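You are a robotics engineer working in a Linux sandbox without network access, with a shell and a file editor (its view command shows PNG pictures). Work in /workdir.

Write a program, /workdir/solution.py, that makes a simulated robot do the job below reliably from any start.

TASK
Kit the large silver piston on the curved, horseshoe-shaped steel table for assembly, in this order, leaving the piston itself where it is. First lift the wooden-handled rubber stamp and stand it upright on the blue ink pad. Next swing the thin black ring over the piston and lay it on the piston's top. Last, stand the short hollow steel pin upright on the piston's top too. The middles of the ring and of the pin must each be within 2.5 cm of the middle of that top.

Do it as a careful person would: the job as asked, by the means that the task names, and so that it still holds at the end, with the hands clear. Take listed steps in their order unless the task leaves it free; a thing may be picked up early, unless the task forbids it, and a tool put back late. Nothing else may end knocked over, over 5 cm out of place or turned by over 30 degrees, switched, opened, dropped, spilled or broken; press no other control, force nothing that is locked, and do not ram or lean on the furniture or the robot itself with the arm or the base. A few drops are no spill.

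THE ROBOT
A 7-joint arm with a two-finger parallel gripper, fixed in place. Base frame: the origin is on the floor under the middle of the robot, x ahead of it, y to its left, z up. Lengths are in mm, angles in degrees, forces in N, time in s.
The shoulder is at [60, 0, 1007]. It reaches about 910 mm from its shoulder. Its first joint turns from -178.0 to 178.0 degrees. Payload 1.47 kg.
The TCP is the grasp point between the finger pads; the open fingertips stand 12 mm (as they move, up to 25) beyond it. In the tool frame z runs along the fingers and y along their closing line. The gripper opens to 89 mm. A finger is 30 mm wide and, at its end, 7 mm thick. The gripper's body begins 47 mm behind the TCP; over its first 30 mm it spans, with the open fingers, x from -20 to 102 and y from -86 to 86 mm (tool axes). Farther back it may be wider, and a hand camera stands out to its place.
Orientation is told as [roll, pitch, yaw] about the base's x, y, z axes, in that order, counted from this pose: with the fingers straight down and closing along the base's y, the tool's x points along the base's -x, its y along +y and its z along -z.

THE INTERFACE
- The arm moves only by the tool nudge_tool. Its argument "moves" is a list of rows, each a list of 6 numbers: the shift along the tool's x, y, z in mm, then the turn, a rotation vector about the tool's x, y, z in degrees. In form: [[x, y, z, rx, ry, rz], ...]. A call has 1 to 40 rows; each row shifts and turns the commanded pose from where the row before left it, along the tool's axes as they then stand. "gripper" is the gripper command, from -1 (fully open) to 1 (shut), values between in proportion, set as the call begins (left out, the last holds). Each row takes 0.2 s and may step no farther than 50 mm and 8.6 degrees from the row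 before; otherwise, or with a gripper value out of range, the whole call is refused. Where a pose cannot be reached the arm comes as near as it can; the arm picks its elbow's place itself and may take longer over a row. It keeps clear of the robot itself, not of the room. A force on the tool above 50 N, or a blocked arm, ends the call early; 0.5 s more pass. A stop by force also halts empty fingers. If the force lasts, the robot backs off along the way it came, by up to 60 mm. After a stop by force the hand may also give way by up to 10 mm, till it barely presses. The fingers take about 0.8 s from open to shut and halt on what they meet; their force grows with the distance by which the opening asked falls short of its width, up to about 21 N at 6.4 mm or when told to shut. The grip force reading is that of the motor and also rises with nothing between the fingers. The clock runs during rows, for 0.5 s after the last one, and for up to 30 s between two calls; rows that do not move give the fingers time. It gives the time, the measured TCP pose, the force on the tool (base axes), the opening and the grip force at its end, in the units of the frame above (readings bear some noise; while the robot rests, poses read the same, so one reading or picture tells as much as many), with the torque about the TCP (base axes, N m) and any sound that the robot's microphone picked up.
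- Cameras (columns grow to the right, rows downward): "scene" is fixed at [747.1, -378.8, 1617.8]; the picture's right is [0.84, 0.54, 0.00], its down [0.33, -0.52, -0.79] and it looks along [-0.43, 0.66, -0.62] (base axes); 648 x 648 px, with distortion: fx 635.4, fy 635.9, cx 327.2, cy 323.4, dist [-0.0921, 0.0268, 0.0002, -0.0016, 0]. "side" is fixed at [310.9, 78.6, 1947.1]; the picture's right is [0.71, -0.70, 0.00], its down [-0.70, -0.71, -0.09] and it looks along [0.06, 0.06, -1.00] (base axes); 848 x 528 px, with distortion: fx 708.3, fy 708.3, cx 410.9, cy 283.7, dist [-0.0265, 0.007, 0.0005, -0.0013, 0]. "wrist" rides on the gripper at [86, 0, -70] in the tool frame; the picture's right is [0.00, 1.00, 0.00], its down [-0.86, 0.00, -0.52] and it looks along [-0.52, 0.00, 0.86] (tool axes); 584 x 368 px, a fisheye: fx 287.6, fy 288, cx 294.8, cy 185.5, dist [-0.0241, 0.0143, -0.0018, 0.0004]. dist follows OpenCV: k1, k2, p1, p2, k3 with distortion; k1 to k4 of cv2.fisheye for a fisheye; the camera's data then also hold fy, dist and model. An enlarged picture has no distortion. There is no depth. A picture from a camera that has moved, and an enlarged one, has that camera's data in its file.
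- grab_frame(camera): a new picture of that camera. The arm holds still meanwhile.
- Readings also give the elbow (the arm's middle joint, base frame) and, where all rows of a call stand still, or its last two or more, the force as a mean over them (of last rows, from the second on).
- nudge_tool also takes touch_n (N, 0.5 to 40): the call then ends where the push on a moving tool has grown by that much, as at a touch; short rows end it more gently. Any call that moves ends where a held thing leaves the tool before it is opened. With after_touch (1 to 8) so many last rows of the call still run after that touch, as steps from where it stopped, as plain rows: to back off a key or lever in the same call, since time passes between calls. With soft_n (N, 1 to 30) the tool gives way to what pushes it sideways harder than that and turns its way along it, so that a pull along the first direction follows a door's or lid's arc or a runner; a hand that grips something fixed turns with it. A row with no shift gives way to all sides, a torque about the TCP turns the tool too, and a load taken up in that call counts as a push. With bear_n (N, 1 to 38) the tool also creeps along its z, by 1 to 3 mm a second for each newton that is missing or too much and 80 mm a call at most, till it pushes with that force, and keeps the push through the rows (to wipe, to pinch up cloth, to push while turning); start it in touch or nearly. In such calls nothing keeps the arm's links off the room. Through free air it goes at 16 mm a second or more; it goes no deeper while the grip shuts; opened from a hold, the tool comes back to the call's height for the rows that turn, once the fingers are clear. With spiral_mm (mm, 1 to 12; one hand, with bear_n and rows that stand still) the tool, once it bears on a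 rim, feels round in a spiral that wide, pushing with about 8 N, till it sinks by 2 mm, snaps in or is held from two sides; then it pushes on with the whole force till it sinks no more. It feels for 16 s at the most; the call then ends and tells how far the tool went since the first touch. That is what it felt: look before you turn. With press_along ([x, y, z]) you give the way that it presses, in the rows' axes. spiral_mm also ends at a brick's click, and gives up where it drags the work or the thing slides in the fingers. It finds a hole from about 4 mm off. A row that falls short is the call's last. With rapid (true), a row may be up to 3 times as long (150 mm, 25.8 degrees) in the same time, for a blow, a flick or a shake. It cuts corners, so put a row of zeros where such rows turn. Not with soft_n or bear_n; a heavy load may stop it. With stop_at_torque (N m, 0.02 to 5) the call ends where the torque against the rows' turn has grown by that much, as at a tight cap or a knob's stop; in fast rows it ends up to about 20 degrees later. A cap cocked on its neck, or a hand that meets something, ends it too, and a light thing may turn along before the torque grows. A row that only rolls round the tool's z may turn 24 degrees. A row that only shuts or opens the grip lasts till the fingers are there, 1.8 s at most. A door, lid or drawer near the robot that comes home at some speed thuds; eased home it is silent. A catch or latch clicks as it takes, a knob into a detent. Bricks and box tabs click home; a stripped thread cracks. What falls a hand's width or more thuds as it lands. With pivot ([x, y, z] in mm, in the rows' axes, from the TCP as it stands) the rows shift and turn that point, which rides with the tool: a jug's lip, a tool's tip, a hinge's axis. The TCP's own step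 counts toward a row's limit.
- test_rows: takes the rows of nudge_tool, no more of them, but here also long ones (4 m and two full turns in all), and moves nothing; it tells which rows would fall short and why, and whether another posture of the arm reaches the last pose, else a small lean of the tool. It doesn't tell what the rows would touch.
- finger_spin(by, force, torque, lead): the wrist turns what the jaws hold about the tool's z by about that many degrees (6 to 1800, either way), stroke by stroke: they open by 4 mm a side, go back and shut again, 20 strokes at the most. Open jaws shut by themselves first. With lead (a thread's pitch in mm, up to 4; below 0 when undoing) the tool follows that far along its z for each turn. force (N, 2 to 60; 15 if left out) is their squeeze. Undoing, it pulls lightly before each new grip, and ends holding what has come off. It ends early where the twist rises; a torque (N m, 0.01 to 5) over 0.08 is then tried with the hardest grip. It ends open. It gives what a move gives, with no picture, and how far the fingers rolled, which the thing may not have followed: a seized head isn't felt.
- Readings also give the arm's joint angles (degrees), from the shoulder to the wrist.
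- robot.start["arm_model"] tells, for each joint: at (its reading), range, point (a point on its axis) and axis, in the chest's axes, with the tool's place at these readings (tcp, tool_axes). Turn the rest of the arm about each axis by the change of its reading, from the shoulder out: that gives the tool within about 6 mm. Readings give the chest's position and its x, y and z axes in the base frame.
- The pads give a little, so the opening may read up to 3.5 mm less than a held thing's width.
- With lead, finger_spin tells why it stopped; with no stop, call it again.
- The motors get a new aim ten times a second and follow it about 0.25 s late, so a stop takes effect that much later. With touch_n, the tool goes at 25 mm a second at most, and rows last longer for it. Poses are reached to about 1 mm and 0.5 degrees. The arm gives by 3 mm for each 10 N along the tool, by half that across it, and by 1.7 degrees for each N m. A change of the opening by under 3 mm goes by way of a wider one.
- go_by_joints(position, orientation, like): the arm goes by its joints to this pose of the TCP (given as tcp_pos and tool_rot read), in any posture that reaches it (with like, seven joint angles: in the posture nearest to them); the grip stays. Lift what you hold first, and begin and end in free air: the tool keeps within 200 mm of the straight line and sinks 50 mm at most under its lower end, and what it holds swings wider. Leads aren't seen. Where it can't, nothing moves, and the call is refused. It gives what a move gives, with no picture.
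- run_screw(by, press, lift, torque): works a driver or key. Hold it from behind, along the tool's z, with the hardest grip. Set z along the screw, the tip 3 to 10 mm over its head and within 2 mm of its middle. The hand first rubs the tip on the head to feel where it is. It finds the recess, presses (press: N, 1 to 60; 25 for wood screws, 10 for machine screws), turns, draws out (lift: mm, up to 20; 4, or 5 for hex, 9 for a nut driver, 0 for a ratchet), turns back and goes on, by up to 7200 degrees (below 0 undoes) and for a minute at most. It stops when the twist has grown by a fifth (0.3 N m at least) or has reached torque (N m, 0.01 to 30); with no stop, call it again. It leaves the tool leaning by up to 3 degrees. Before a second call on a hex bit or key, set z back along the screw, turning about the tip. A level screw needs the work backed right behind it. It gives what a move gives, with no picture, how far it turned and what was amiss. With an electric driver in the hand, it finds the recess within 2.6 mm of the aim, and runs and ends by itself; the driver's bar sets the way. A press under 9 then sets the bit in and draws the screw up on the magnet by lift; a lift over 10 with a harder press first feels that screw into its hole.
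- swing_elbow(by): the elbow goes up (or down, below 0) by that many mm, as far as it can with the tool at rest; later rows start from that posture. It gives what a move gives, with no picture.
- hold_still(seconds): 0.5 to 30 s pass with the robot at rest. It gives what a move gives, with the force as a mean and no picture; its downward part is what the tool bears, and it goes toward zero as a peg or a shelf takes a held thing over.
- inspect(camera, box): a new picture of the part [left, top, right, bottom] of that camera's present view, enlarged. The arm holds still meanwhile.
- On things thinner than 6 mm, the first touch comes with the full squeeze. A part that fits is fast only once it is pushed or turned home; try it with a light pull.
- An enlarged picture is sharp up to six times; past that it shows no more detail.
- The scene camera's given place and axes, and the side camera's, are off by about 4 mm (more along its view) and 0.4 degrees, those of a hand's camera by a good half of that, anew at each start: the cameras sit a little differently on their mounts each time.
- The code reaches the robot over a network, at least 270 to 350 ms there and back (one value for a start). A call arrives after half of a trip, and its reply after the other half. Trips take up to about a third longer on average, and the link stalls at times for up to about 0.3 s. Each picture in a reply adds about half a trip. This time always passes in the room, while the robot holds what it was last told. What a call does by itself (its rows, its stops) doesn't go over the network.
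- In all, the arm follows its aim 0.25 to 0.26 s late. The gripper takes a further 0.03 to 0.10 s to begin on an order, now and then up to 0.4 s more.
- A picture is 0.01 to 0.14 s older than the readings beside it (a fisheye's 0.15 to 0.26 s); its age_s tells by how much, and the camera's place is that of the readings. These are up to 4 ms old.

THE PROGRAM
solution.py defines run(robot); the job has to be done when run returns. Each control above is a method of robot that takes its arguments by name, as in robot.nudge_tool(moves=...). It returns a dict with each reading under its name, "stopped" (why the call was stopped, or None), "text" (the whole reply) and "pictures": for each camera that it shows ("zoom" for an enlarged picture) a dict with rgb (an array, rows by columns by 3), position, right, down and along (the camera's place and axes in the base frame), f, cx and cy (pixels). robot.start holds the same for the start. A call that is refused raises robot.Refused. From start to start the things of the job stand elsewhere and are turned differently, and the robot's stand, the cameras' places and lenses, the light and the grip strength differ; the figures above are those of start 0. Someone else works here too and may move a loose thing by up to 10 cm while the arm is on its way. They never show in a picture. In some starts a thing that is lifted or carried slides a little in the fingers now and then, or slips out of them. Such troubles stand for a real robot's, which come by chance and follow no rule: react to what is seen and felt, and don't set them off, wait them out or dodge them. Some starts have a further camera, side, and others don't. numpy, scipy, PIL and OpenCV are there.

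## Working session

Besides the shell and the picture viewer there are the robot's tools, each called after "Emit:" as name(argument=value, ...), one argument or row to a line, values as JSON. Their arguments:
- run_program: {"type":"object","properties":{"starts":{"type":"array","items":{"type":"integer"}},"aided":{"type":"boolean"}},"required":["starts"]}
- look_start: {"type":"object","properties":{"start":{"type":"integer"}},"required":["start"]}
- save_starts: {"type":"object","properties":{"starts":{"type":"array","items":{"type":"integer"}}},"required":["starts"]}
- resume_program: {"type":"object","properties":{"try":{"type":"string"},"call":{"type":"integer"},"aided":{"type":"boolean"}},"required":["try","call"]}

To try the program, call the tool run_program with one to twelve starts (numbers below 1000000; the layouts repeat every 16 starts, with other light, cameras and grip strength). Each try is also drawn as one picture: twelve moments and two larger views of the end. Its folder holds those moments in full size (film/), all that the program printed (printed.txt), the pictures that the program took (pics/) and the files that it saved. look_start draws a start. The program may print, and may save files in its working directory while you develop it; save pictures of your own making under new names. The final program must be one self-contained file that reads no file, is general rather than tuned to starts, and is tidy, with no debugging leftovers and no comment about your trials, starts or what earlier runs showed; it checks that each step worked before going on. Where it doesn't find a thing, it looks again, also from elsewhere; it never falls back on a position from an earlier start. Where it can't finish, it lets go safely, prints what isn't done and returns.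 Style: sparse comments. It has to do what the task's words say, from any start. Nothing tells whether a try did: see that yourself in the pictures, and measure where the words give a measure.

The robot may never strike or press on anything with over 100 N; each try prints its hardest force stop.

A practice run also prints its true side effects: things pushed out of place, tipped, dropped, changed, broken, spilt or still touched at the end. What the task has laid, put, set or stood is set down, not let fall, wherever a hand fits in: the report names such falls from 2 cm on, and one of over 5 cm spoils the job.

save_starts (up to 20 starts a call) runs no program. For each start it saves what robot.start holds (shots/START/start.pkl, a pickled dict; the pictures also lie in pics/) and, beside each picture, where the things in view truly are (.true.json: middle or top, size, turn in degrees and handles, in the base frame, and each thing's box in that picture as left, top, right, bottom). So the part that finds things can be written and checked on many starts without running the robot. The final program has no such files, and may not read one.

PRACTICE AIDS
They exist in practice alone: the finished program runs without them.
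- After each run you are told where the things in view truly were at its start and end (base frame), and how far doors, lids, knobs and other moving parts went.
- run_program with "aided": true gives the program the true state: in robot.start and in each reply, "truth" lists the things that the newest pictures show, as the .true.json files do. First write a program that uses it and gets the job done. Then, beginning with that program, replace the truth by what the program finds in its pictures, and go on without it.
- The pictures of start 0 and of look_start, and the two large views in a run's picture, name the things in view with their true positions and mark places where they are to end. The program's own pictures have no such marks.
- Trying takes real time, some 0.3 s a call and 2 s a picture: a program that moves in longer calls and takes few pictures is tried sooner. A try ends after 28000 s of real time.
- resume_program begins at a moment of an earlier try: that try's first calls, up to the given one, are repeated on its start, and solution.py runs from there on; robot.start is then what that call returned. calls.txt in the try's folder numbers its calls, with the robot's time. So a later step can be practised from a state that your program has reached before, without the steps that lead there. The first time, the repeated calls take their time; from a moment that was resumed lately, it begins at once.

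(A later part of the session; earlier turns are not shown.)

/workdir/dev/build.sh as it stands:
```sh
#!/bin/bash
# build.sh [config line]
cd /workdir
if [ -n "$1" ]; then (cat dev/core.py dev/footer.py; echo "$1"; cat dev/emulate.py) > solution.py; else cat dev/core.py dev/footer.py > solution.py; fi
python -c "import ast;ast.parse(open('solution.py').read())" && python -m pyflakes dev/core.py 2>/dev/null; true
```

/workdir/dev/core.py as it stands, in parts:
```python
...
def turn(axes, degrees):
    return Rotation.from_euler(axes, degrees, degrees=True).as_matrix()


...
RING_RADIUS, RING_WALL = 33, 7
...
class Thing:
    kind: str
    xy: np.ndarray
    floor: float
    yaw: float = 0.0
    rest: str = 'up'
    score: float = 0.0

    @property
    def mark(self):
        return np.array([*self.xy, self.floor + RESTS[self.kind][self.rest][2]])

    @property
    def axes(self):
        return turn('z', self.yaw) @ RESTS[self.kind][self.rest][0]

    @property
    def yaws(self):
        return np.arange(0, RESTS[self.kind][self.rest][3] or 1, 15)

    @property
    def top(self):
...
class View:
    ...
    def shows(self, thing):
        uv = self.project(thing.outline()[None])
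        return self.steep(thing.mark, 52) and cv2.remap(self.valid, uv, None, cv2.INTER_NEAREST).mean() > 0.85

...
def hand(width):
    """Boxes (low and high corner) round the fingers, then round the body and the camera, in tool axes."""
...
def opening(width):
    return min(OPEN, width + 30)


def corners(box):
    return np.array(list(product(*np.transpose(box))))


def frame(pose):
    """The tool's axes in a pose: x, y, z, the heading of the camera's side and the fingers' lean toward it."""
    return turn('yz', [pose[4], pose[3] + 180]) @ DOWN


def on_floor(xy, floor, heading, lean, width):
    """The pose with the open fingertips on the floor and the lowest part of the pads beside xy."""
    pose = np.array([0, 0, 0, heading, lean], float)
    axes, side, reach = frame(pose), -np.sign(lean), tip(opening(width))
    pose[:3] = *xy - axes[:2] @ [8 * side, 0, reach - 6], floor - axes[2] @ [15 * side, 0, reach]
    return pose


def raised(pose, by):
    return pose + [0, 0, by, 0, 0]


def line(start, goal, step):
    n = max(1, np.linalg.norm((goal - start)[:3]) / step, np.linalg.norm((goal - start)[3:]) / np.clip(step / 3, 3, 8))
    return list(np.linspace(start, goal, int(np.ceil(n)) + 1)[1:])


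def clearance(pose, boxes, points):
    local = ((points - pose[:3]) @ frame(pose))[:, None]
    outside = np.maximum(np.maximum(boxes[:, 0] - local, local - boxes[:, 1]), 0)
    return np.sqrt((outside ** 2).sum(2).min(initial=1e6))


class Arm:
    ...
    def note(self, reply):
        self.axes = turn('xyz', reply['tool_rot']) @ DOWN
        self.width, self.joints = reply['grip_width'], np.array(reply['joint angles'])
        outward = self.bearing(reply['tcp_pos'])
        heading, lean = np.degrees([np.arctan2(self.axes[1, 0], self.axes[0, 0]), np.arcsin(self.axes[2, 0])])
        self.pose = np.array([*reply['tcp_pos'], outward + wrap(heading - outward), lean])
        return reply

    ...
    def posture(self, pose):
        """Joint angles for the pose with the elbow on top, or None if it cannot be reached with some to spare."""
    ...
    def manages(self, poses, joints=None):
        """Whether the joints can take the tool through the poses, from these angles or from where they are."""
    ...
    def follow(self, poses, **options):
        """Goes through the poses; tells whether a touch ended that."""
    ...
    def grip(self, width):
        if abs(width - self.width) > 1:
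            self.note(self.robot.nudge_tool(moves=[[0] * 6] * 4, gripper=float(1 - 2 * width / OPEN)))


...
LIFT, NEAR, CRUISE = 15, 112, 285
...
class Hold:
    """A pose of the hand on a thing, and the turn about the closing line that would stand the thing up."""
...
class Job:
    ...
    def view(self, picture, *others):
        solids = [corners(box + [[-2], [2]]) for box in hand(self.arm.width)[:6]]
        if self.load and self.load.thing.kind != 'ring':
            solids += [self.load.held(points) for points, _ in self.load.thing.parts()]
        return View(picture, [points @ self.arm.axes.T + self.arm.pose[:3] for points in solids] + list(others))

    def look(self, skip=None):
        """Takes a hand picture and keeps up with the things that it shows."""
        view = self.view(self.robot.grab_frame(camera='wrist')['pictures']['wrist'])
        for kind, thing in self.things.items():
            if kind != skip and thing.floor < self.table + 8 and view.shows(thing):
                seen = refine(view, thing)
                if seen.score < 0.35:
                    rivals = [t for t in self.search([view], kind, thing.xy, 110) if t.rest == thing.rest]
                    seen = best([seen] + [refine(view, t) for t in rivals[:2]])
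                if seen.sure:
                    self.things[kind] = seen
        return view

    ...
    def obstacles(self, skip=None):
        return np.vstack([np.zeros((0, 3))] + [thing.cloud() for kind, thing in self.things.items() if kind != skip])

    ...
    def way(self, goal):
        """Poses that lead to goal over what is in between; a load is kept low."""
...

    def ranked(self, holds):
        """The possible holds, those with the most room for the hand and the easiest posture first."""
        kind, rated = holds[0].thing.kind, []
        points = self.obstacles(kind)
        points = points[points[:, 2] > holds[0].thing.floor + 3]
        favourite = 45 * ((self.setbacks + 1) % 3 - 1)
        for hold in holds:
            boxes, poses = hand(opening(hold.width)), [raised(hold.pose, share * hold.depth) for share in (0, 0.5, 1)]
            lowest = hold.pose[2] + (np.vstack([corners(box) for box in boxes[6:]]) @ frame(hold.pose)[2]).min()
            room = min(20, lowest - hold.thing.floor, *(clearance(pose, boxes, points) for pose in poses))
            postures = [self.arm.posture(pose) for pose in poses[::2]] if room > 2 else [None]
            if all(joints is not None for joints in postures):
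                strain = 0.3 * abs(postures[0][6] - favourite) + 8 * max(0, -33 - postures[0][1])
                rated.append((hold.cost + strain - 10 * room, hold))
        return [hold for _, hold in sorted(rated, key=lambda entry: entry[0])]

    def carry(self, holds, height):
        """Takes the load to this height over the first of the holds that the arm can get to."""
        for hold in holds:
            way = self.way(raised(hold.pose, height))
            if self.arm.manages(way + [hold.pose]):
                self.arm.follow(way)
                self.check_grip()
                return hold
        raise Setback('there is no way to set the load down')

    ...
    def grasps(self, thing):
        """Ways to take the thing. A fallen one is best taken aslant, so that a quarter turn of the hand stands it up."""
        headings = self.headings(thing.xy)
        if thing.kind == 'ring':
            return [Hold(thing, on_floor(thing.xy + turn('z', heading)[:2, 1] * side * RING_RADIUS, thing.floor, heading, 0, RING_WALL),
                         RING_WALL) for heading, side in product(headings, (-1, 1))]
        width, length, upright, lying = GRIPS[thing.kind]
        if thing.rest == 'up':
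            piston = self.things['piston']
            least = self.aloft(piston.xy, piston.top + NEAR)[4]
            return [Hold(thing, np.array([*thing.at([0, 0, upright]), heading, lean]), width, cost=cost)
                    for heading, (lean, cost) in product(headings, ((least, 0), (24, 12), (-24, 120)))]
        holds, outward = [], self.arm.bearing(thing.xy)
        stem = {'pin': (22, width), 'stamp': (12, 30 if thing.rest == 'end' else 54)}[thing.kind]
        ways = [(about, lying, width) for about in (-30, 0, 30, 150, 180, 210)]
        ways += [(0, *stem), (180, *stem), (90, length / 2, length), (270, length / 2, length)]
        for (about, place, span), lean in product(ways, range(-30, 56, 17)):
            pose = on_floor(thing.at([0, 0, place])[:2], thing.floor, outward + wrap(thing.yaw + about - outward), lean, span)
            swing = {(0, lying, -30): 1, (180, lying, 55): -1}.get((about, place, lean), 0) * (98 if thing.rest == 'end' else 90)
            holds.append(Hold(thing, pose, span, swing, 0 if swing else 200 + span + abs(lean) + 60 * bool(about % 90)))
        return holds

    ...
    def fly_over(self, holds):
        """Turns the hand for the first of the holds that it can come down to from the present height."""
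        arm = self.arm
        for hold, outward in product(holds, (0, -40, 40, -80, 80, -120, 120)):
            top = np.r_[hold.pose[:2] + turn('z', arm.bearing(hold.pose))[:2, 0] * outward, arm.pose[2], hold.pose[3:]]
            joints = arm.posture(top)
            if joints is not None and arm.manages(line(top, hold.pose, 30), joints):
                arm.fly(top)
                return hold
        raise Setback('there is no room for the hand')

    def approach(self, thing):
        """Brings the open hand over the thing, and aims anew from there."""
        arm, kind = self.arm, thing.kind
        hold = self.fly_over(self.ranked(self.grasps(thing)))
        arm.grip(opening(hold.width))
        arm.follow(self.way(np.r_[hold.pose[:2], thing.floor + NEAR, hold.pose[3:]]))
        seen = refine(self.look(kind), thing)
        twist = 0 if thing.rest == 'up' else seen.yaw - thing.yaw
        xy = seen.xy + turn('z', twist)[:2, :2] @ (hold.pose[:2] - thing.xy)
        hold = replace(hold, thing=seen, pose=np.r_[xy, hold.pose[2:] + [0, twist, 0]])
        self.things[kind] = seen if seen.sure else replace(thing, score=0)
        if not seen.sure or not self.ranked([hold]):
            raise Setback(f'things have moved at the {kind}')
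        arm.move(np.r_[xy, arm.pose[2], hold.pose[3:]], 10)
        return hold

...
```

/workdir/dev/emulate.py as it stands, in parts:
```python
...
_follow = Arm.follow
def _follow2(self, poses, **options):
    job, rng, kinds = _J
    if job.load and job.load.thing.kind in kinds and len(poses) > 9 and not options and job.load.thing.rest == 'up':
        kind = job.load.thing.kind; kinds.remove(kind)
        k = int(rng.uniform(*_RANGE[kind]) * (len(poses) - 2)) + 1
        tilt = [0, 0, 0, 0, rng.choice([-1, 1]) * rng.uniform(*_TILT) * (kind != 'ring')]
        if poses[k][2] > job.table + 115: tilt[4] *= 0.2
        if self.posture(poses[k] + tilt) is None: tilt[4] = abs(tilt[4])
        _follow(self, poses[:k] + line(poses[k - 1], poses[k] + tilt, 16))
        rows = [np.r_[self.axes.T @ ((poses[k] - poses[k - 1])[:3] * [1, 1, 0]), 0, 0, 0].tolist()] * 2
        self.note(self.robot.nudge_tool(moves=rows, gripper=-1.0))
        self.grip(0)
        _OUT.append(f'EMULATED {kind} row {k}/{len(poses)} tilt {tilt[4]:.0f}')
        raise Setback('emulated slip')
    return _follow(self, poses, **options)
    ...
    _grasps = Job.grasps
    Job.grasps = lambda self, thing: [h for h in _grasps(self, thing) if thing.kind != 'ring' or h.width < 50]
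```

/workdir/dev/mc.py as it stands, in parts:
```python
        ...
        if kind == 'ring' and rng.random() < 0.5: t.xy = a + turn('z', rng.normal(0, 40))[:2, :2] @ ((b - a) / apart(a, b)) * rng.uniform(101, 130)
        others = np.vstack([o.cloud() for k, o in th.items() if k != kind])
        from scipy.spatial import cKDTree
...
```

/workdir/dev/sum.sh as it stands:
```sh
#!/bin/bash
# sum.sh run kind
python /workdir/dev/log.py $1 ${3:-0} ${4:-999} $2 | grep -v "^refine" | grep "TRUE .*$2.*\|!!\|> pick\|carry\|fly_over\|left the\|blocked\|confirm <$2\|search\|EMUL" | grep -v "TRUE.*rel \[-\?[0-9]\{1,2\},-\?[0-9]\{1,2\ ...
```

Emit:
run_program(
  starts=[46,48,54,55,56,57,58,59,60,61],
  aided=true,
)

```text
start 46: the program ran to its end; ended at 293 s after 144 calls; force stops 0; side effects: piston ring was let fall 2 cm into its place; picture: runs/019_start46/film.png
truly, at the start (base frame, mm): rubber stamp middle [105.0, -615.0, 1103.0], turned -90.0 degrees; ink pad middle [248.0, -229.0, 951.0], turned -22.0 degrees; piston ring middle [124.0, -361.0, 947.0], turned -38.0 degrees; large piston middle [105.0, -615.0, 1007.0], turned -65.0 degrees; piston pin middle [263.0, -122.0, 975.0], turned 80.0 degrees
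truly, at the end (base frame, mm): rubber stamp middle [248.0, -222.0, 993.0], turned 165.0 degrees; ink pad middle [248.0, -229.0, 951.0], turned -22.0 degrees; piston ring middle [97.0, -615.0, 1071.0], turned 21.0 degrees; large piston middle [105.0, -615.0, 1007.0], turned -65.0 degrees; piston pin middle [108.0, -616.0, 1097.0], turned 148.0 degrees
cpu 36 put_on: 4: the held thing left the tool; ; put_on: 14: the held thing left the tool;; put_on: 4: the held thing left the tool; ; put_on: 29: the held thing left the tool;

start 48: the program ran to its end; ended at 250 s after 130 calls; force stops 0; side effects: none; picture: runs/019_start48/film.png
truly, at the start (base frame, mm): rubber stamp middle [615.0, 105.0, 1103.0], turned 0.0 degrees; ink pad middle [266.0, 219.0, 951.0], turned 29.0 degrees; piston ring middle [447.0, 122.0, 947.0], turned -75.0 degrees; large piston middle [615.0, 105.0, 1007.0], turned 25.0 degrees; piston pin middle [121.0, 239.0, 975.0], turned -107.0 degrees
truly, at the end (base frame, mm): rubber stamp middle [262.0, 224.0, 993.0], turned 179.0 degrees; ink pad middle [266.0, 219.0, 951.0], turned 29.0 degrees; piston ring middle [610.0, 110.0, 1071.0], turned -84.0 degrees; large piston middle [615.0, 105.0, 1007.0], turned 25.0 degrees; piston pin middle [614.0, 110.0, 1097.0], turned -132.0 degrees
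cpu 33 put_on:the pin has slid in the fingers')

start 54: the program ran to its end; ended at 171 s after 84 calls; force stops 0; side effects: none; picture: runs/019_start54/film.png
truly, at the start (base frame, mm): rubber stamp middle [615.0, 105.0, 1103.0], turned 0.0 degrees; ink pad middle [155.0, 302.0, 951.0], turned 51.0 degrees; piston ring middle [383.0, 142.0, 947.0], turned -10.0 degrees; large piston middle [615.0, 105.0, 1007.0], turned 25.0 degrees; piston pin middle [240.0, 339.0, 975.0], turned -109.0 degrees
truly, at the end (base frame, mm): rubber stamp middle [154.0, 303.0, 993.0], turned -158.0 degrees; ink pad middle [155.0, 302.0, 951.0], turned 51.0 degrees; piston ring middle [619.0, 105.0, 1071.0], turned -19.0 degrees; large piston middle [615.0, 105.0, 1007.0], turned 25.0 degrees; piston pin middle [613.0, 104.0, 1097.0], turned -158.0 degrees
cpu 29

start 55: the program ran to its end; ended at 163 s after 82 calls; force stops 0; side effects: none; picture: runs/019_start55/film.png
truly, at the start (base frame, mm): rubber stamp middle [615.0, 105.0, 1103.0], turned 0.0 degrees; ink pad middle [100.0, 351.0, 951.0], turned -6.0 degrees; piston ring middle [426.0, 178.0, 947.0], turned -114.0 degrees; large piston middle [615.0, 105.0, 1007.0], turned 25.0 degrees; piston pin middle [320.0, 294.0, 975.0], turned -109.0 degrees; small piston middle [450.0, -310.0, 932.0], turned -10.0 degrees; gauge plunger middle [-10.0, -340.0, 1122.0], slid to -0.0 (shut 0.0, open 28.0)
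truly, at the end (base frame, mm): rubber stamp middle [99.0, 345.0, 993.0], turned -6.0 degrees; ink pad middle [100.0, 351.0, 951.0], turned -6.0 degrees; piston ring middle [611.0, 107.0, 1071.0], turned -124.0 degrees; large piston middle [615.0, 105.0, 1007.0], turned 25.0 degrees; piston pin middle [611.0, 112.0, 1097.0], turned -149.0 degrees
truly, parts that move: gauge plunger slides from 0 (shut) to 28 (open) mm: -0 at the start, -0 to -0 on the way, -0 at the end
cpu 29

start 56: the program ran to its end; ended at 168 s after 84 calls; force stops 0; side effects: none; picture: runs/019_start56/film.png
truly, at the start (base frame, mm): rubber stamp middle [665.0, 105.0, 1103.0], turned 0.0 degrees; ink pad middle [243.0, 305.0, 951.0], turned 127.0 degrees; piston ring middle [399.0, 232.0, 947.0], turned 132.0 degrees; large piston middle [665.0, 105.0, 1007.0], turned 25.0 degrees; piston pin middle [509.0, 54.0, 975.0], turned -11.0 degrees
truly, at the end (base frame, mm): rubber stamp middle [243.0, 306.0, 993.0], turned -50.0 degrees; ink pad middle [243.0, 305.0, 951.0], turned 127.0 degrees; piston ring middle [672.0, 102.0, 1071.0], turned 63.0 degrees; large piston middle [665.0, 105.0, 1007.0], turned 25.0 degrees; piston pin middle [664.0, 106.0, 1097.0], turned -20.0 degrees
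cpu 30

start 57: the program ran to its end; ended at 167 s after 86 calls; force stops 0; side effects: none; picture: runs/019_start57/film.png
truly, at the start (base frame, mm): rubber stamp middle [665.0, 105.0, 1103.0], turned 0.0 degrees; ink pad middle [275.0, 174.0, 951.0], turned -177.0 degrees; piston ring middle [467.0, 154.0, 947.0], turned 166.0 degrees; large piston middle [665.0, 105.0, 1007.0], turned 25.0 degrees; piston pin middle [473.0, 56.0, 975.0], turned 179.0 degrees
truly, at the end (base frame, mm): rubber stamp middle [276.0, 175.0, 993.0], turned 170.0 degrees; ink pad middle [275.0, 174.0, 951.0], turned -177.0 degrees; piston ring middle [670.0, 108.0, 1071.0], turned -161.0 degrees; large piston middle [665.0, 105.0, 1007.0], turned 25.0 degrees; piston pin middle [665.0, 101.0, 1097.0], turned 179.0 degrees
cpu 27

start 58: the program ran to its end; ended at 178 s after 86 calls; force stops 0; side effects: none; picture: runs/019_start58/film.png
truly, at the start (base frame, mm): rubber stamp middle [665.0, 105.0, 1103.0], turned 0.0 degrees; ink pad middle [187.0, 332.0, 951.0], turned 99.0 degrees; piston ring middle [471.0, 111.0, 947.0], turned 49.0 degrees; large piston middle [665.0, 105.0, 1007.0], turned 25.0 degrees; piston pin middle [190.0, 201.0, 975.0], turned 135.0 degrees
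truly, at the end (base frame, mm): rubber stamp middle [185.0, 333.0, 993.0], turned 89.0 degrees; ink pad middle [187.0, 332.0, 951.0], turned 99.0 degrees; piston ring middle [662.0, 103.0, 1071.0], turned 61.0 degrees; large piston middle [665.0, 105.0, 1007.0], turned 25.0 degrees; piston pin middle [662.0, 103.0, 1097.0], turned -42.0 degrees
cpu 29

start 59: the program ran to its end; ended at 180 s after 84 calls; force stops 0; side effects: none; picture: runs/019_start59/film.png
truly, at the start (base frame, mm): rubber stamp middle [615.0, 105.0, 1103.0], turned 0.0 degrees; ink pad middle [421.0, 152.0, 951.0], turned -46.0 degrees; piston ring middle [274.0, 170.0, 947.0], turned 89.0 degrees; large piston middle [615.0, 105.0, 1007.0], turned 25.0 degrees; piston pin middle [188.0, 176.0, 975.0], turned 152.0 degrees; small piston middle [450.0, -310.0, 932.0], turned -10.0 degrees
truly, at the end (base frame, mm): rubber stamp middle [418.0, 145.0, 993.0], turned -37.0 degrees; ink pad middle [421.0, 152.0, 951.0], turned -46.0 degrees; piston ring middle [615.0, 106.0, 1071.0], turned -11.0 degrees; large piston middle [615.0, 105.0, 1007.0], turned 25.0 degrees; piston pin middle [613.0, 105.0, 1097.0], turned -124.0 degrees
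cpu 28

start 60: the program ran to its end; ended at 362 s after 158 calls; force stops 0; side effects: none; picture: runs/019_start60/film.png
truly, at the start (base frame, mm): rubber stamp middle [665.0, 105.0, 1103.0], turned 0.0 degrees; ink pad middle [260.0, 240.0, 951.0], turned -160.0 degrees; piston ring middle [473.0, 142.0, 947.0], turned 24.0 degrees; large piston middle [665.0, 105.0, 1007.0], turned 25.0 degrees; piston pin middle [295.0, 142.0, 975.0], turned 119.0 degrees; gauge plunger middle [40.0, -340.0, 1122.0], slid to -0.0 (shut 0.0, open 28.0); gauge power button middle [60.0, -366.0, 1074.0], slid to -0.0 (shut 0.0, open 4.0)
truly, at the end (base frame, mm): rubber stamp middle [225.0, 285.0, 993.0], turned 167.0 degrees; ink pad middle [226.0, 287.0, 951.0], turned -162.0 degrees; piston ring middle [661.0, 106.0, 1071.0], turned -41.0 degrees; large piston middle [665.0, 105.0, 1007.0], turned 25.0 degrees; piston pin middle [665.0, 102.0, 1097.0], turned 14.0 degrees
truly, parts that move: gauge plunger slides from 0 (shut) to 28 (open) mm: -0 at the start, -0 to -0 on the way, -0 at the end; gauge power button slides from 0 (shut) to 4 (open) mm: -0 at the start, -0 to -0 on the way, -0 at the end
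cpu 66 put_on: 3: the held thing left the tool; ; put_on: 11: the held thing left the tool;

start 61: the program ran to its end; ended at 209 s after 103 calls; force stops 0; side effects: none; picture: runs/019_start61/film.png
truly, at the start (base frame, mm): rubber stamp middle [665.0, 105.0, 1103.0], turned 0.0 degrees; ink pad middle [167.0, 271.0, 951.0], turned 110.0 degrees; piston ring middle [289.0, 235.0, 947.0], turned 16.0 degrees; large piston middle [665.0, 105.0, 1007.0], turned 25.0 degrees; piston pin middle [406.0, 129.0, 975.0], turned -110.0 degrees; small piston middle [500.0, -310.0, 932.0], turned -10.0 degrees
truly, at the end (base frame, mm): rubber stamp middle [165.0, 269.0, 993.0], turned -81.0 degrees; ink pad middle [167.0, 271.0, 951.0], turned 110.0 degrees; piston ring middle [664.0, 104.0, 1071.0], turned 35.0 degrees; large piston middle [665.0, 105.0, 1007.0], turned 25.0 degrees; piston pin middle [666.0, 107.0, 1097.0], turned -126.0 degrees
cpu 30 put_on: 10: the held thing left the tool;
```

```bash
cd /workdir; python dev/log.py 019_start60 20 36 pad | grep -v "TRUE rubber" | cut -c1-140; echo; dev/sum.sh 019_start60 "" 36 | grep -v "TRUE" | head -40; echo ---46; python dev/log.py 019_start46 40 144 ring | grep -B1 -A1 "left the tool; the\|TRUE piston ring .*107[0-9]\]" | grep "^#\|TRUE piston ring" | cut -c1-130; echo --- 48;  python dev/log.py 019_start48 62 76 pin | grep "TRUE piston pin\|T2"| cut -c1-130
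```

```text
#20 n1 [661,103,1177] [0,11,-170] F-0 w58.2/0 j[10,24,-1,53,0,91,0]
#21 n13 T4 [662,103,1118] [0,12,-170] F-0 w58.2/0 j[10,18,-1,72,0,77,0]
#22 n4 g1 [662,103,1118] [0,12,-170] F0 w28.3/28 j[10,18,-1,72,0,77,0]
#23 n4 [661,103,1132] [-0,12,-170] F-0 w28.1/28 j[10,19,-1,69,1,80,0]
> put_on(pad)
#24 n40 [274,227,1042] [-0,12,-1] F-0 w25.6/27 j[52,-25,-9,127,5,86,-136]
#25 n3 [261,235,1041] [-0,12,7] F0 w0.0/21 j[54,-25,-8,128,4,87,-141] | row 3: the held thing left the tool; the commanded pose is
!! put_on(pad) Setback('stopped in row 3: the held thing left the tool; the commanded pose is now the measured one')
#26 n4 g-0 [261,235,1041] [-0,12,7] F-0 w49.9/0 j[54,-25,-8,128,4,87,-141]
> find(stamp)
#27 n9 [277,254,1227] [-0,11,7] F0 w49.9/0 j[54,-11,-8,84,6,116,-139]
#28 fly [365,166,1227] [0,12,-151] F0 w49.9/0 j[27,-28,1,103,0,93,0]
refine <pad up 259,237 z942 yaw21 s0.89>
#30 fly [290,260,1227] [0,11,-131] F0 w49.9/0 j[47,-28,1,103,0,93,0]
refine <pad up 258,237 z942 yaw21 s0.88>
search [<stamp side 334,167 z942 yaw300 s0.55>,<stamp end 336,167 z942 yaw300 s0.47>,<stamp up 334,181 z942 yaw120 s0.36> ..46]
#32 fly [346,174,1227] [-0,11,-148] F0 w49.9/0 j[30,-30,0,104,0,94,-1]
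refine <pad up 258,237 z942 yaw21 s0.87>
confirm <stamp side 335,168 z942 yaw300 s0.84>) = <stamp side 337,171 z942 yaw303 s0.67>
> pick(<stamp side 337,171 z942 yaw303 s0.67>)
#35 fly [316,204,1227] [0,21,122] F-0 w49.9/0 j[52,-18,2,93,-20,111,105]
fly_over H[315,204,960,-57,21]w54sw0
#36 n4 g-0 [316,204,1227] [0,21,122] F0 w84.0/0 j[52,-18,2,93,-20,111,105]

carry H[343,210,971,-59,21]w54sw0
search [<pad up 224,282 z942 yaw15 s0.82>]
confirm <stamp side 363,176 z942 yaw300 s1.00>) = <stamp side 362,173 z942 yaw300 s0.67>
> pick(<stamp side 362,173 z942 yaw300 s0.67>)
fly_over H[366,166,967,120,55]w28sw-90
carry H[383,165,1006,-11,-35]w28sw0
confirm <stamp up 369,168 z942 yaw-101 s1.00>) = <stamp up 369,165 z942 yaw-101 s0.90>
> pick(<stamp up 369,165 z942 yaw-101 s0.90>)
fly_over H[369,165,994,-11,12]w28sw0
#80 n13 [266,250,1036] [-0,12,126] F-0 w0.2/21 j[30,-30,23,132,0,79,103] | row 11: the held thing left the tool
!! put_on(pad) Setback('row 11: the held thing left the tool
search [<stamp up 322,197 z942 yaw60 s0.84>,<stamp end 324,179 z942 yaw270 s0.45>,<stamp side 326,177 z942 yaw255 s0.34> ..50]
confirm <stamp up 325,197 z942 yaw67 s1.16>) = <stamp up 326,198 z942 yaw64 s0.92>
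> pick(<stamp up 326,198 z942 yaw64 s0.92>)
fly_over H[326,198,994,96,12]w28sw0
carry H[228,283,1006,199,12]w28sw0
confirm <stamp up 227,286 z955 yaw170 s1.00>) = <stamp up 224,281 z955 yaw167 s0.87>
confirm <ring up 472,139 z942 yaw0 s0.75>) = <ring up 470,139 z942 yaw0 s0.88>
> pick(<ring up 470,139 z942 yaw0 s0.88>)
fly_over H[498,122,966,58,0]w7sw0
carry H[656,70,1093,-10,0]w7sw0
search [<bolt up 546,186 z942 yaw0 s0.04>]
confirm <ring up 661,105 z1065 yaw-69 s1.00>) = <ring up 658,103 z1065 yaw-69 s0.86>
confirm <pin up 293,139 z942 yaw0 s0.83>) = <pin up 293,138 z942 yaw0 s0.91>
> pick(<pin up 293,138 z942 yaw0 s0.91>)
fly_over H[293,138,984,160,12]w22sw0
carry H[662,103,1107,49,12]w22sw0
confirm <pin up 663,102 z1065 yaw-111 s1.00>) = <pin up 663,98 z1065 yaw-111 s0.74>
confirm <stamp up 224,281 z955 yaw167 s0.87>) = <stamp up 224,281 z955 yaw167 s0.86>
confirm <ring up 658,103 z1065 yaw-69 s0.86>) = <ring up 658,103 z1065 yaw-69 s0.87>
confirm <pin up 663,98 z1065 yaw-111 s0.74>) = <pin up 662,98 z1065 yaw-111 s0.71>
---46
#46 n17 [146,-376,988] [-0,-0,113] F-2 w0.0/23 j[-71,-17,-6,130,-2,67,-9] | row 4: the held thing left the tool; the commanded pos
TRUE piston ring [115,-371,947] yaw -40 tilt 0 rel [-31,5,-41]
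#47 n4 g-0 [147,-376,989] [-0,-0,113] F-0 w49.6/0 j[-71,-17,-6,130,-1,67,-9]
#65 n14 [132,-587,1116] [-0,-0,119] F-1 w0.1/23 j[-78,30,-9,52,4,99,-25] | row 14: the held thing left the tool; the commanded pos
TRUE piston ring [100,-591,1072] yaw 22 tilt 0 rel [-32,-3,-44]
#66 n4 g-0 [133,-587,1116] [0,0,119] F0 w49.4/0 j[-78,29,-9,53,4,98,-25]
#82 n4 g1 [121,-565,1095] [-0,0,143] F0 w6.7/27 j[-92,21,11,70,-3,90,-46]
TRUE piston ring [99,-593,1072] yaw 22 tilt 0 rel [-22,-27,-23]
#83 n4 [122,-565,1108] [0,0,143] F-0 w6.7/27 j[-91,21,11,66,-4,93,-45]
#86 n1 [126,-590,1118] [0,0,144] F-0 w6.7/27 j[-89,30,10,52,-5,99,-46]
#87 n18 T2 [126,-590,1115] [-0,0,144] F0 w0.0/22 j[-90,30,10,53,-5,98,-46] | row 4: the held thing left the tool; the commanded po
TRUE piston ring [97,-615,1071] yaw 21 tilt 6 rel [-29,-24,-44]
#88 n4 g-0 [126,-590,1114] [-0,0,144] F0 w50.1/0 j[-90,30,10,53,-5,98,-46]
#108 n32 [108,-555,1148] [0,23,74] F-0 w0.0/22 j[17,-25,-80,94,-41,75,46] | row 29: the held thing left the tool; the commanded po
#109 n4 g-0 [108,-556,1148] [0,23,74] F0 w50.2/0 j[17,-25,-80,93,-42,74,46]
--- 48
TRUE piston pin [123,241,975] yaw -106 tilt 0 rel [1,-1,-12]
TRUE piston pin [122,243,990] yaw -106 tilt 0 rel [0,-1,-12]
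TRUE piston pin [601,113,1111] yaw -82 tilt 12 rel [-9,5,-33]
TRUE piston pin [603,114,1111] yaw -82 tilt 13 rel [-9,5,-32]
#70 n23 T2 [611,110,1130] [-0,23,151] F0 w21.6/27 j[86,10,-75,93,-6,66,44] | row 10: the force on the tool changed by as much as w
TRUE piston pin [602,116,1098] yaw -82 tilt 13 rel [-9,5,-32]
TRUE piston pin [596,119,1096] yaw -82 tilt 0 rel [-16,9,-34]
```

```bash
cd /workdir; python - <<'EOF'
s = open('dev/core.py').read()
def sub(a, b):
    global s
    assert s.count(a) == 1, (s.count(a), a)
    s = s.replace(a, b)
sub("if kind != skip and thing.floor < self.table + 8 and view.shows(thing):", "if kind not in (skip, 'bolt') and thing.floor < self.table + 8 and view.shows(thing):")
open('dev/core.py', 'w').write(s)
e = open('dev/emulate.py').read()
e = e.replace("""        rows = [np.r_[self.axes.T @ ((poses[k] - poses[k - 1])[:3] * [1, 1, 0]), 0, 0, 0].tolist()] * 2
        self.note(self.robot.nudge_tool(moves=rows, gripper=-1.0))
        self.grip(0)
""", """        _follow(self, [p + tilt for p in poses[k + 1:k + 5]], gripper=0.3)
        self.grip(0)
""").replace("(len(poses) - 2)) + 1", "(len(poses) - 3)) + 1")
open('dev/emulate.py', 'w').write(e)
EOF
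dev/build.sh "_SEED=1; _KINDS=['stamp','ring','pin']; _RANGE={'stamp':(0.1,0.95),'ring':(0.3,1),'pin':(0.3,1)}; _TILT=(10,30)"
```

```text
(no output)
```

Emit:
run_program(
  starts=[62,63,64,65,66,67],
  aided=true,
)

```text
start 62: the program ran to its end; ended at 372 s after 180 calls; force stops 0; side effects: none; picture: runs/020_start62/film.png
truly, at the start (base frame, mm): rubber stamp middle [105.0, -615.0, 1103.0], turned -90.0 degrees; ink pad middle [248.0, -229.0, 951.0], turned -22.0 degrees; piston ring middle [124.0, -361.0, 947.0], turned -38.0 degrees; large piston middle [105.0, -615.0, 1007.0], turned -65.0 degrees; piston pin middle [263.0, -122.0, 975.0], turned 78.0 degrees
truly, at the end (base frame, mm): rubber stamp middle [249.0, -227.0, 993.0], turned 176.0 degrees; ink pad middle [248.0, -229.0, 951.0], turned -22.0 degrees; piston ring middle [104.0, -611.0, 1071.0], turned 15.0 degrees; large piston middle [105.0, -615.0, 1007.0], turned -65.0 degrees; piston pin middle [106.0, -612.0, 1097.0], turned -51.0 degrees
cpu 55 put_on:emulated slip'); put_on:emulated slip'); put_on:emulated slip')

start 63: the program ran to its end; ended at 302 s after 162 calls; force stops 0; side effects: none; picture: runs/020_start63/film.png
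truly, at the start (base frame, mm): rubber stamp middle [615.0, 105.0, 1103.0], turned 0.0 degrees; ink pad middle [234.0, 221.0, 951.0], turned -67.0 degrees; piston ring middle [421.0, 177.0, 947.0], turned 78.0 degrees; large piston middle [615.0, 105.0, 1007.0], turned 25.0 degrees; piston pin middle [144.0, 287.0, 975.0], turned 122.0 degrees; small piston middle [450.0, -310.0, 932.0], turned -10.0 degrees
truly, at the end (base frame, mm): rubber stamp middle [234.0, 221.0, 993.0], turned -129.0 degrees; ink pad middle [234.0, 221.0, 951.0], turned -67.0 degrees; piston ring middle [252.0, 161.0, 954.0], turned 116.0 degrees; large piston middle [615.0, 105.0, 1007.0], turned 25.0 degrees; piston pin middle [144.0, 287.0, 975.0], turned 122.0 degrees
Not done: the ring on the piston, the pin on the piston (the ring could not be put on the piston).
cpu 52 put_on:emulated slip'); put_on:emulated slip'); pick:things have moved at the ring'); pick:there is no room for the hand'); pick:there is no room for the hand'); pick:there is no room for the hand'); pick:things have moved at the ring'); pick:things have moved at the ring'); pick:things have moved at the ring'); pick:things have moved at the ring'); pick:there is no room for the hand'); pick:there is no room for the hand'); pick:there is no room for the hand')

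start 64: the program ran to its end; ended at 331 s after 161 calls; force stops 0; side effects: none; picture: runs/020_start64/film.png
truly, at the start (base frame, mm): rubber stamp middle [615.0, 105.0, 1103.0], turned 0.0 degrees; ink pad middle [266.0, 219.0, 951.0], turned 29.0 degrees; piston ring middle [447.0, 122.0, 947.0], turned -75.0 degrees; large piston middle [615.0, 105.0, 1007.0], turned 25.0 degrees; piston pin middle [121.0, 239.0, 975.0], turned -107.0 degrees
truly, at the end (base frame, mm): rubber stamp middle [267.0, 221.0, 993.0], turned 78.0 degrees; ink pad middle [263.0, 219.0, 951.0], turned 29.0 degrees; piston ring middle [612.0, 103.0, 1071.0], turned 153.0 degrees; large piston middle [615.0, 105.0, 1007.0], turned 25.0 degrees; piston pin middle [615.0, 107.0, 1097.0], turned -20.0 degrees
cpu 51 put_on:emulated slip'); put_on:emulated slip'); put_on:emulated slip')

start 65: the program ran to its end; ended at 368 s after 178 calls; force stops 0; side effects: pin tipped; pin on the floor; pin was dropped, not set down; picture: runs/020_start65/film.png
truly, at the start (base frame, mm): rubber stamp middle [615.0, 105.0, 1103.0], turned 0.0 degrees; ink pad middle [94.0, 329.0, 951.0], turned 62.0 degrees; piston ring middle [393.0, 108.0, 947.0], turned 43.0 degrees; large piston middle [615.0, 105.0, 1007.0], turned 25.0 degrees; piston pin middle [207.0, 218.0, 975.0], turned -175.0 degrees
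truly, at the end (base frame, mm): rubber stamp middle [95.0, 327.0, 993.0], turned -116.0 degrees; ink pad middle [94.0, 329.0, 951.0], turned 62.0 degrees; piston ring middle [612.0, 104.0, 1071.0], turned 32.0 degrees; large piston middle [615.0, 105.0, 1007.0], turned 25.0 degrees; small piston middle [565.0, -315.0, 932.0], turned -3.0 degrees; small piston middle [450.0, -310.0, 932.0], turned -10.0 degrees
truly, parts that move: gauge plunger slides from 0 (shut) to 28 (open) mm: -0 at the start, -0 to -0 on the way, -0 at the end; gauge power button slides from 0 (shut) to 4 (open) mm: -0 at the start, -0 to -0 on the way, -0 at the end; parts scale tare button slides from 0 (shut) to 2 (open) mm: -0 at the start, -0 to -0 on the way, -0 at the end
Not done: the pin on the piston (the pin was not found).
cpu 85 put_on:emulated slip'); put_on:emulated slip'); put_on:emulated slip'); find:the pin was not found')

start 66: the program ran to its end; ended at 158 s after 75 calls; force stops 0; side effects: stamp tipped; stamp on the floor; stamp was dropped, not set down; picture: runs/020_start66/film.png
truly, at the start (base frame, mm): rubber stamp middle [665.0, 105.0, 1103.0], turned 0.0 degrees; ink pad middle [330.0, 249.0, 951.0], turned 126.0 degrees; piston ring middle [460.0, 142.0, 947.0], turned -141.0 degrees; large piston middle [665.0, 105.0, 1007.0], turned 25.0 degrees; piston pin middle [175.0, 310.0, 975.0], turned -85.0 degrees
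truly, at the end (base frame, mm): ink pad middle [330.0, 249.0, 951.0], turned 126.0 degrees; piston ring middle [460.0, 142.0, 947.0], turned -141.0 degrees; large piston middle [665.0, 105.0, 1007.0], turned 25.0 degrees; piston pin middle [175.0, 310.0, 975.0], turned -85.0 degrees; parts scale tare button middle [355.0, -466.0, 919.0], slid to -0.0 (shut 0.0, open 2.0); small piston middle [500.0, -310.0, 932.0], turned -10.0 degrees; sanding block middle [430.0, -565.0, 915.0], turned 85.0 degrees; parts scale middle [300.0, -380.0, 909.0], turned 0.0 degrees; small piston middle [615.0, -315.0, 932.0], turned -3.0 degrees; sponge middle [580.0, -570.0, 916.0]; route card middle [280.0, -585.0, 900.0], turned 3.0 degrees; gauge plunger middle [40.0, -340.0, 1122.0], slid to -0.0 (shut 0.0, open 28.0); small piston middle [730.0, -310.0, 932.0], turned 4.0 degrees
truly, parts that move: parts scale tare button slides from 0 (shut) to 2 (open) mm: -0 at the start, -0 to -0 on the way, -0 at the end; gauge plunger slides from 0 (shut) to 28 (open) mm: -0 at the start, -0 to -0 on the way, -0 at the end
Not done: the stamp on the pad, the ring on the piston, the pin on the piston (the stamp was not found).
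cpu 276 put_on:emulated slip'); find:the stamp was not found')

start 67: the program ran to its end; ended at 302 s after 162 calls; force stops 0; side effects: none; picture: runs/020_start67/film.png
truly, at the start (base frame, mm): rubber stamp middle [665.0, 105.0, 1103.0], turned 0.0 degrees; ink pad middle [229.0, 262.0, 951.0], turned -46.0 degrees; piston ring middle [442.0, 178.0, 947.0], turned 130.0 degrees; large piston middle [665.0, 105.0, 1007.0], turned 25.0 degrees; piston pin middle [376.0, 290.0, 975.0], turned 31.0 degrees
truly, at the end (base frame, mm): rubber stamp middle [229.0, 264.0, 993.0], turned -67.0 degrees; ink pad middle [229.0, 262.0, 951.0], turned -46.0 degrees; piston ring middle [634.0, 112.0, 1072.0], turned 171.0 degrees; large piston middle [665.0, 105.0, 1007.0], turned 25.0 degrees; piston pin middle [376.0, 290.0, 975.0], turned 31.0 degrees
Not done: the ring on the piston, the pin on the piston (the ring could not be put on the piston).
cpu 46 put_on:emulated slip'); put_on:emulated slip'); pick:the arm fell short'); pick:the arm fell short'); pick:the arm fell short'); pick:the arm fell short'); pick:the arm fell short'); pick:the arm fell short'); pick:the arm fell short'); pick:the arm fell short'); pick:the arm fell short'); pick:the arm fell short'); pick:the arm fell short')
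```

```bash
cd /workdir; echo 63; python dev/log.py 020_start63 55 100 ring | grep -v "^refine" | grep "TRUE piston ring\|EMUL\|confirm\|fly_over\|!!\|search" | head -14 | cut -c1-150; echo 67;  python dev/log.py 020_start67 60 95 ring | grep -v "^refine" | grep -A12 "> pick(<ring up 6" | head -12 | cut -c1-150; echo 65; grep -B4 -A2 "EMULATED pin" runs/020_start65/out.txt | sed 's/\.[0-9]//g' | tr -s ' ' | cut -c1-130;  echo 66; grep -B6 -A2 "EMULATED stamp" runs/020_start66/out.txt | sed 's/\.[0-9]//g' | tr -s ' '| cut -c1-130
```

```text
63
confirm <ring up 423,178 z952 yaw0 s0.83>) = <ring up 424,176 z952 yaw0 s0.88>
fly_over H[432,208,976,-14,0]w7sw0
TRUE piston ring [425,175,948] yaw 85 tilt 1 rel [-9,-32,-21]
TRUE piston ring [424,175,962] yaw 85 tilt 2 rel [-8,-32,-22]
TRUE piston ring [555,127,1095] yaw 75 tilt 1 rel [-14,-31,-22]
TRUE piston ring [253,165,964] yaw 117 tilt 156 rel [-379,32,-152]
TRUE piston ring [252,161,954] yaw 116 tilt 168 rel [-381,28,-161]
EMULATED ring row 8/14 tilt 0
!! put_on(piston) Setback('emulated slip')
search [<ring up 613,100 z1075 yaw0 s0.48>,<ring up 597,130 z1075 yaw0 s0.07>,<ring up 593,74 z1075 yaw0 s0.06> ..10]
confirm <ring up 615,101 z1075 yaw0 s0.61>) = None
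confirm <ring up 630,129 z1075 yaw0 s0.19>) = None
confirm <ring up 598,79 z1075 yaw0 s0.19>) = None
confirm <ring up 598,79 z1075 yaw0 s0.19>) = None
67
> pick(<ring up 629,114 z1067 yaw0 s0.79>)
#77 fly [536,76,1228] [0,-0,-128] F-0 w49.6/0 j[9,12,0,57,0,111,-42]
fly_over H[655,93,1091,51,0]w7sw0
#78 n4 g0 [537,74,1228] [0,0,-128] F-0 w36.7/0 j[9,12,0,57,0,111,-42]
#79 n7 [609,86,1196] [0,0,-128] F-0 w36.7/0 j[9,40,0,18,0,122,-42] | out of reach,approached as far as the arm can: row 5 (row 5: the arm
!! pick(<ring up 629,114 z1067 yaw0 s0.79>) Setback('the arm fell short')
#80 n4 g-0 [608,86,1196] [0,0,-128] F0 w66.7/0 j[9,40,0,18,0,122,-42]
> find(ring)
#81 n8 [607,86,1229] [-0,12,-171] F0 w66.7/0 j[13,15,-5,57,2,96,-1]
#82 fly [629,113,1229] [-0,14,-168] F-0 w66.7/0 j[14,20,-4,51,2,95,-1]
confirm <ring up 629,114 z1067 yaw0 s0.79>) = <ring up 630,114 z1067 yaw0 s0.78>
> pick(<ring up 630,114 z1067 yaw0 s0.78>)
65
 #126 nudge_tool moves=4 gripper=0 t275 [613, 105, 1145] [0, 18, -128] F0 w31/0 j[1, 7, 5, 84, 13, 76, -47] | heard: thud, thud, t
 TRUE piston pin [353, -122, 74] yaw -79 tilt 93 rel [-260, -227, -1071]
 #127 nudge_tool moves=4 gripper=1 t277 [613, 106, 1145] [0, 18, -129] F-0 w0/22 j[1, 7, 5, 84, 13, 76, -47] | heard: thud
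 TRUE piston pin [800, -356, 11] yaw -15 tilt 90 rel [186, -462, -1134]
EMULATED pin row 26/32 tilt -6
 !! carry([H[613, 107, 1111, 50, 24]w22sw0, H[613, 107, 1111, 40, 24]w22sw0, H[613, 107, 1111, 60, 24]w22sw0 .9], 33) Setback('emu
 !! put_on(piston) Setback('emulated slip')
66
 #24 nudge_tool moves=7 t56 [580, 119, 1147] [0, 14, -170] F-0 w28/23 j[12, 0, 1, 92, -1, 74, 3]
 TRUE rubber stamp [581, 119, 1126] yaw 0 tilt 3 rel [0, -0, -21]
 #25 nudge_tool moves=4 gripper=0 t58 [514, 132, 1048] [0, 15, -170] F0 w31/0 j[13, -13, 3, 122, -1, 56, 7] | heard: thud
 TRUE rubber stamp [555, 264, 952] yaw 34 tilt 76 rel [40, 131, -96]
 #26 nudge_tool moves=4 gripper=1 t60 [514, 132, 1047] [0, 15, -170] F-0 w0/17 j[13, -13, 3, 122, -1, 56, 7] | heard: thud, thud
 TRUE rubber stamp [113, 263, 32] yaw 161 tilt 107 rel [-401, 130, -1015]
EMULATED stamp row 5/24 tilt 3
 !! carry([H[328, 250, 1014, -37, 12]w28sw0, H[328, 250, 1014, -47, 12]w28sw0, H[328, 250, 1014, -27, 12]w28sw0 .9], 33) Setback('
 !! put_on(pad) Setback('emulated slip')
```

```bash
cd /workdir; python dev/log.py 020_start63 85 112 ring | grep "refine\|confirm\|fly_over\|!!\|search\|^#.* n" | sed -n '4,26p' | cut -c1-150; ls runs/020_start63/pics/*zoom.png | tail -2
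```

```text
refine <ring up 617,104 z1075 yaw0 s0.67>
confirm <ring up 617,108 z1075 yaw0 s0.85>) = None
refine <ring up 254,161 z952 yaw0 s0.74>
confirm <ring up 251,157 z952 yaw0 s0.66>) = <ring up 254,161 z952 yaw0 s0.74>
fly_over H[285,172,976,-70,0]w7sw0
#107 n4 g0 [285,172,1237] [-0,0,109] F0 w36.6/0 j[34,-27,2,97,1,110,106]
#108 n8 [286,172,1062] [0,0,109] F0 w36.6/0 j[34,-38,2,134,1,84,106]
refine <ring up 252,157 z952 yaw0 s0.57>
!! pick(<ring up 254,161 z952 yaw0 s0.74>) Setback('things have moved at the ring')
#110 n4 g-0 [286,172,1063] [0,0,109] F-0 w66.9/0 j[34,-38,2,134,1,84,106]
#111 n9 [326,202,1238] [0,0,109] F-0 w66.9/0 j[32,-18,4,89,1,109,106]
runs/020_start63/pics/190_zoom.png
runs/020_start63/pics/192_zoom.png
```

```bash
cd /workdir; python - <<'EOF'
s = open('dev/core.py').read()
def sub(a, b):
    global s
    assert s.count(a) == 1, (s.count(a), a)
    s = s.replace(a, b)
a = s.index("    def ranked(self, holds):"); b = s.index("    def carry(self")
s = s[:a] + '''    def rooms(self, holds):
        """For each hold, how far the open hand keeps from other things and its body from the floor."""
        thing = holds[0].thing
        points = self.obstacles(thing.kind)
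        points = points[points[:, 2] > thing.floor + 3]
        for hold in holds:
            boxes = hand(opening(hold.width))
            lowest = hold.pose[2] + (np.vstack([corners(box) for box in boxes[6:]]) @ frame(hold.pose)[2]).min()
            yield min(lowest - thing.floor, *(clearance(raised(hold.pose, share * hold.depth), boxes, points) for share in (0, 0.5, 1)))

    def ranked(self, holds):
        """The possible holds, those with the most room for the hand and the easiest posture first."""
        favourite, rated = 45 * ((self.setbacks + 1) % 3 - 1), []
        for hold, room in zip(holds, self.rooms(holds)):
            postures = [self.arm.posture(raised(hold.pose, by)) for by in (0, hold.depth)] if room > 3 else [None]
            if all(joints is not None for joints in postures):
                strain = 0.3 * abs(postures[0][6] - favourite) + 8 * max(0, -33 - postures[0][1])
                rated.append((hold.cost + strain - 10 * min(room, 20), hold))
        return [hold for _, hold in sorted(rated, key=lambda entry: entry[0])]

''' + s[b:]
sub("if not seen.sure or not self.ranked([hold]):", "if not seen.sure or min(self.rooms([hold])) < 1:")
sub('''            return [Hold(thing, on_floor(thing.xy + turn('z', heading)[:2, 1] * side * RING_RADIUS, thing.floor, heading, 0, RING_WALL),
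                         RING_WALL) for heading, side in product(headings, (-1, 1))]
''', '''            walls = [(thing.xy + turn('z', heading)[:2, 1] * side * RING_RADIUS, heading) for heading in headings for side in (-1, 1)]
            return [Hold(thing, on_floor(xy, thing.floor, heading, lean, RING_WALL), RING_WALL, cost=12 * abs(lean))
                    for (xy, heading), lean in product(walls, (0, -12, 12, 22))]
''')
sub("arm.manages(line(top, hold.pose, 30), joints):", "arm.manages(line(top, hold.above, 30) + line(hold.above, hold.pose, 30), joints):")
sub("arm.follow(self.way(np.r_[hold.pose[:2], thing.floor + NEAR, hold.pose[3:]]))", "arm.follow(self.way(hold.above))")
sub('''    @property
    def depth(self):''', '''    @property
    def above(self):
        return np.r_[self.pose[:2], self.thing.floor + NEAR, self.pose[3:]]

    @property
    def depth(self):''')
open('dev/core.py', 'w').write(s)
e = open('dev/emulate.py').read()
e = e.replace("if thing.kind != 'ring' or h.width < 50]", "if thing.kind != 'ring' or h.pose[4] == _WALL[int(abs(thing.xy[0]) > 440)]]")
open('dev/emulate.py', 'w').write(e)
m = open('dev/mc.py').read()
m = m.replace("        others = np.vstack", "        if rng.random() < float(sys.argv[4]):\n            t.floor = 1068.; t.xy = a + turn('z', rng.uniform(0, 360))[:2, 0] * rng.uniform(19, 40); break\n        others = np.vstack")
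open('dev/mc.py', 'w').write(m)
EOF
(timeout 500 python dev/mc.py 5 50 ring 0.5 > /tmp/a.txt 2>&1 & timeout 500 python dev/mc.py 6 50 pin,stamp 1 > /tmp/b.txt 2>&1; wait); cat /tmp/a.txt /tmp/b.txt | cut -c1-170;  dev/build.sh "_SEED=1; _KINDS=[]; _WALL=(12, 22)"
```

```text
n 50 bad 0 [ 0 50]
11 False pin side [644. 128.] -1 d 37 j2 -42 G21/0/22 G55/-90/22 65s
11 True pin side [637. 100.] -14 d 23 j2 -43 G21/0/22 !transfer:there is no way  G55/-90/22 45s
n 50 bad 1 [ 0 16 12 20  0  0  0  0  0  1  0  0  1]
```

Emit:
run_program(
  starts=[68,69],
  aided=true,
)

```text
start 68: the program ran to its end; ended at 175 s after 79 calls; force stops 0; side effects: stamp tipped; stamp on the floor; picture: runs/021_start68/film.png
truly, at the start (base frame, mm): rubber stamp middle [665.0, 105.0, 1103.0], turned 0.0 degrees; ink pad middle [178.0, 308.0, 951.0], turned -136.0 degrees; piston ring middle [506.0, 84.0, 947.0], turned 48.0 degrees; large piston middle [665.0, 105.0, 1007.0], turned 25.0 degrees; piston pin middle [357.0, 242.0, 975.0], turned 6.0 degrees; small piston middle [500.0, -310.0, 932.0], turned -10.0 degrees; gauge plunger middle [40.0, -340.0, 1122.0], slid to -0.0 (shut 0.0, open 28.0); parts scale middle [300.0, -380.0, 909.0], turned 0.0 degrees; small piston middle [615.0, -315.0, 932.0], turned -3.0 degrees; parts scale tare button middle [355.0, -466.0, 919.0], slid to -0.0 (shut 0.0, open 2.0); height gauge middle [40.0, -300.0, 1025.0], turned 0.0 degrees
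truly, at the end (base frame, mm): rubber stamp middle [-367.0, 389.0, 26.0], turned -74.0 degrees; ink pad middle [178.0, 308.0, 951.0], turned -136.0 degrees; piston ring middle [506.0, 84.0, 947.0], turned 48.0 degrees; large piston middle [665.0, 105.0, 1007.0], turned 25.0 degrees; piston pin middle [357.0, 242.0, 975.0], turned 6.0 degrees; small piston middle [500.0, -310.0, 932.0], turned -10.0 degrees; parts scale tare button middle [355.0, -466.0, 919.0], slid to -0.0 (shut 0.0, open 2.0); sanding block middle [430.0, -565.0, 915.0], turned 85.0 degrees; parts scale middle [300.0, -380.0, 909.0], turned 0.0 degrees; small piston middle [615.0, -315.0, 932.0], turned -3.0 degrees; sponge middle [580.0, -570.0, 916.0]; route card middle [280.0, -585.0, 900.0], turned 3.0 degrees; gauge plunger middle [40.0, -340.0, 1122.0], slid to -0.0 (shut 0.0, open 28.0); small piston middle [730.0, -310.0, 932.0], turned 4.0 degrees
truly, parts that move: gauge plunger slides from 0 (shut) to 28 (open) mm: -0 at the start, -0 to -0 on the way, -0 at the end; parts scale tare button slides from 0 (shut) to 2 (open) mm: -0 at the start, -0 to -0 on the way, -0 at the end
Not done: the stamp on the pad, the ring on the piston, the pin on the piston (the stamp was not found).
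cpu 279 find:the stamp was not found')

start 69: the program ran to its end; ended at 212 s after 104 calls; force stops 0; side effects: none; picture: runs/021_start69/film.png
truly, at the start (base frame, mm): rubber stamp middle [665.0, 105.0, 1103.0], turned 0.0 degrees; ink pad middle [176.0, 357.0, 951.0], turned 158.0 degrees; piston ring middle [416.0, 172.0, 947.0], turned -76.0 degrees; large piston middle [665.0, 105.0, 1007.0], turned 25.0 degrees; piston pin middle [153.0, 254.0, 975.0], turned 40.0 degrees
truly, at the end (base frame, mm): rubber stamp middle [177.0, 363.0, 993.0], turned -18.0 degrees; ink pad middle [176.0, 357.0, 951.0], turned 158.0 degrees; piston ring middle [664.0, 108.0, 1071.0], turned -102.0 degrees; large piston middle [665.0, 105.0, 1007.0], turned 25.0 degrees; piston pin middle [667.0, 103.0, 1097.0], turned 71.0 degrees
cpu 28 put_on: 7: the held thing left the tool;
```

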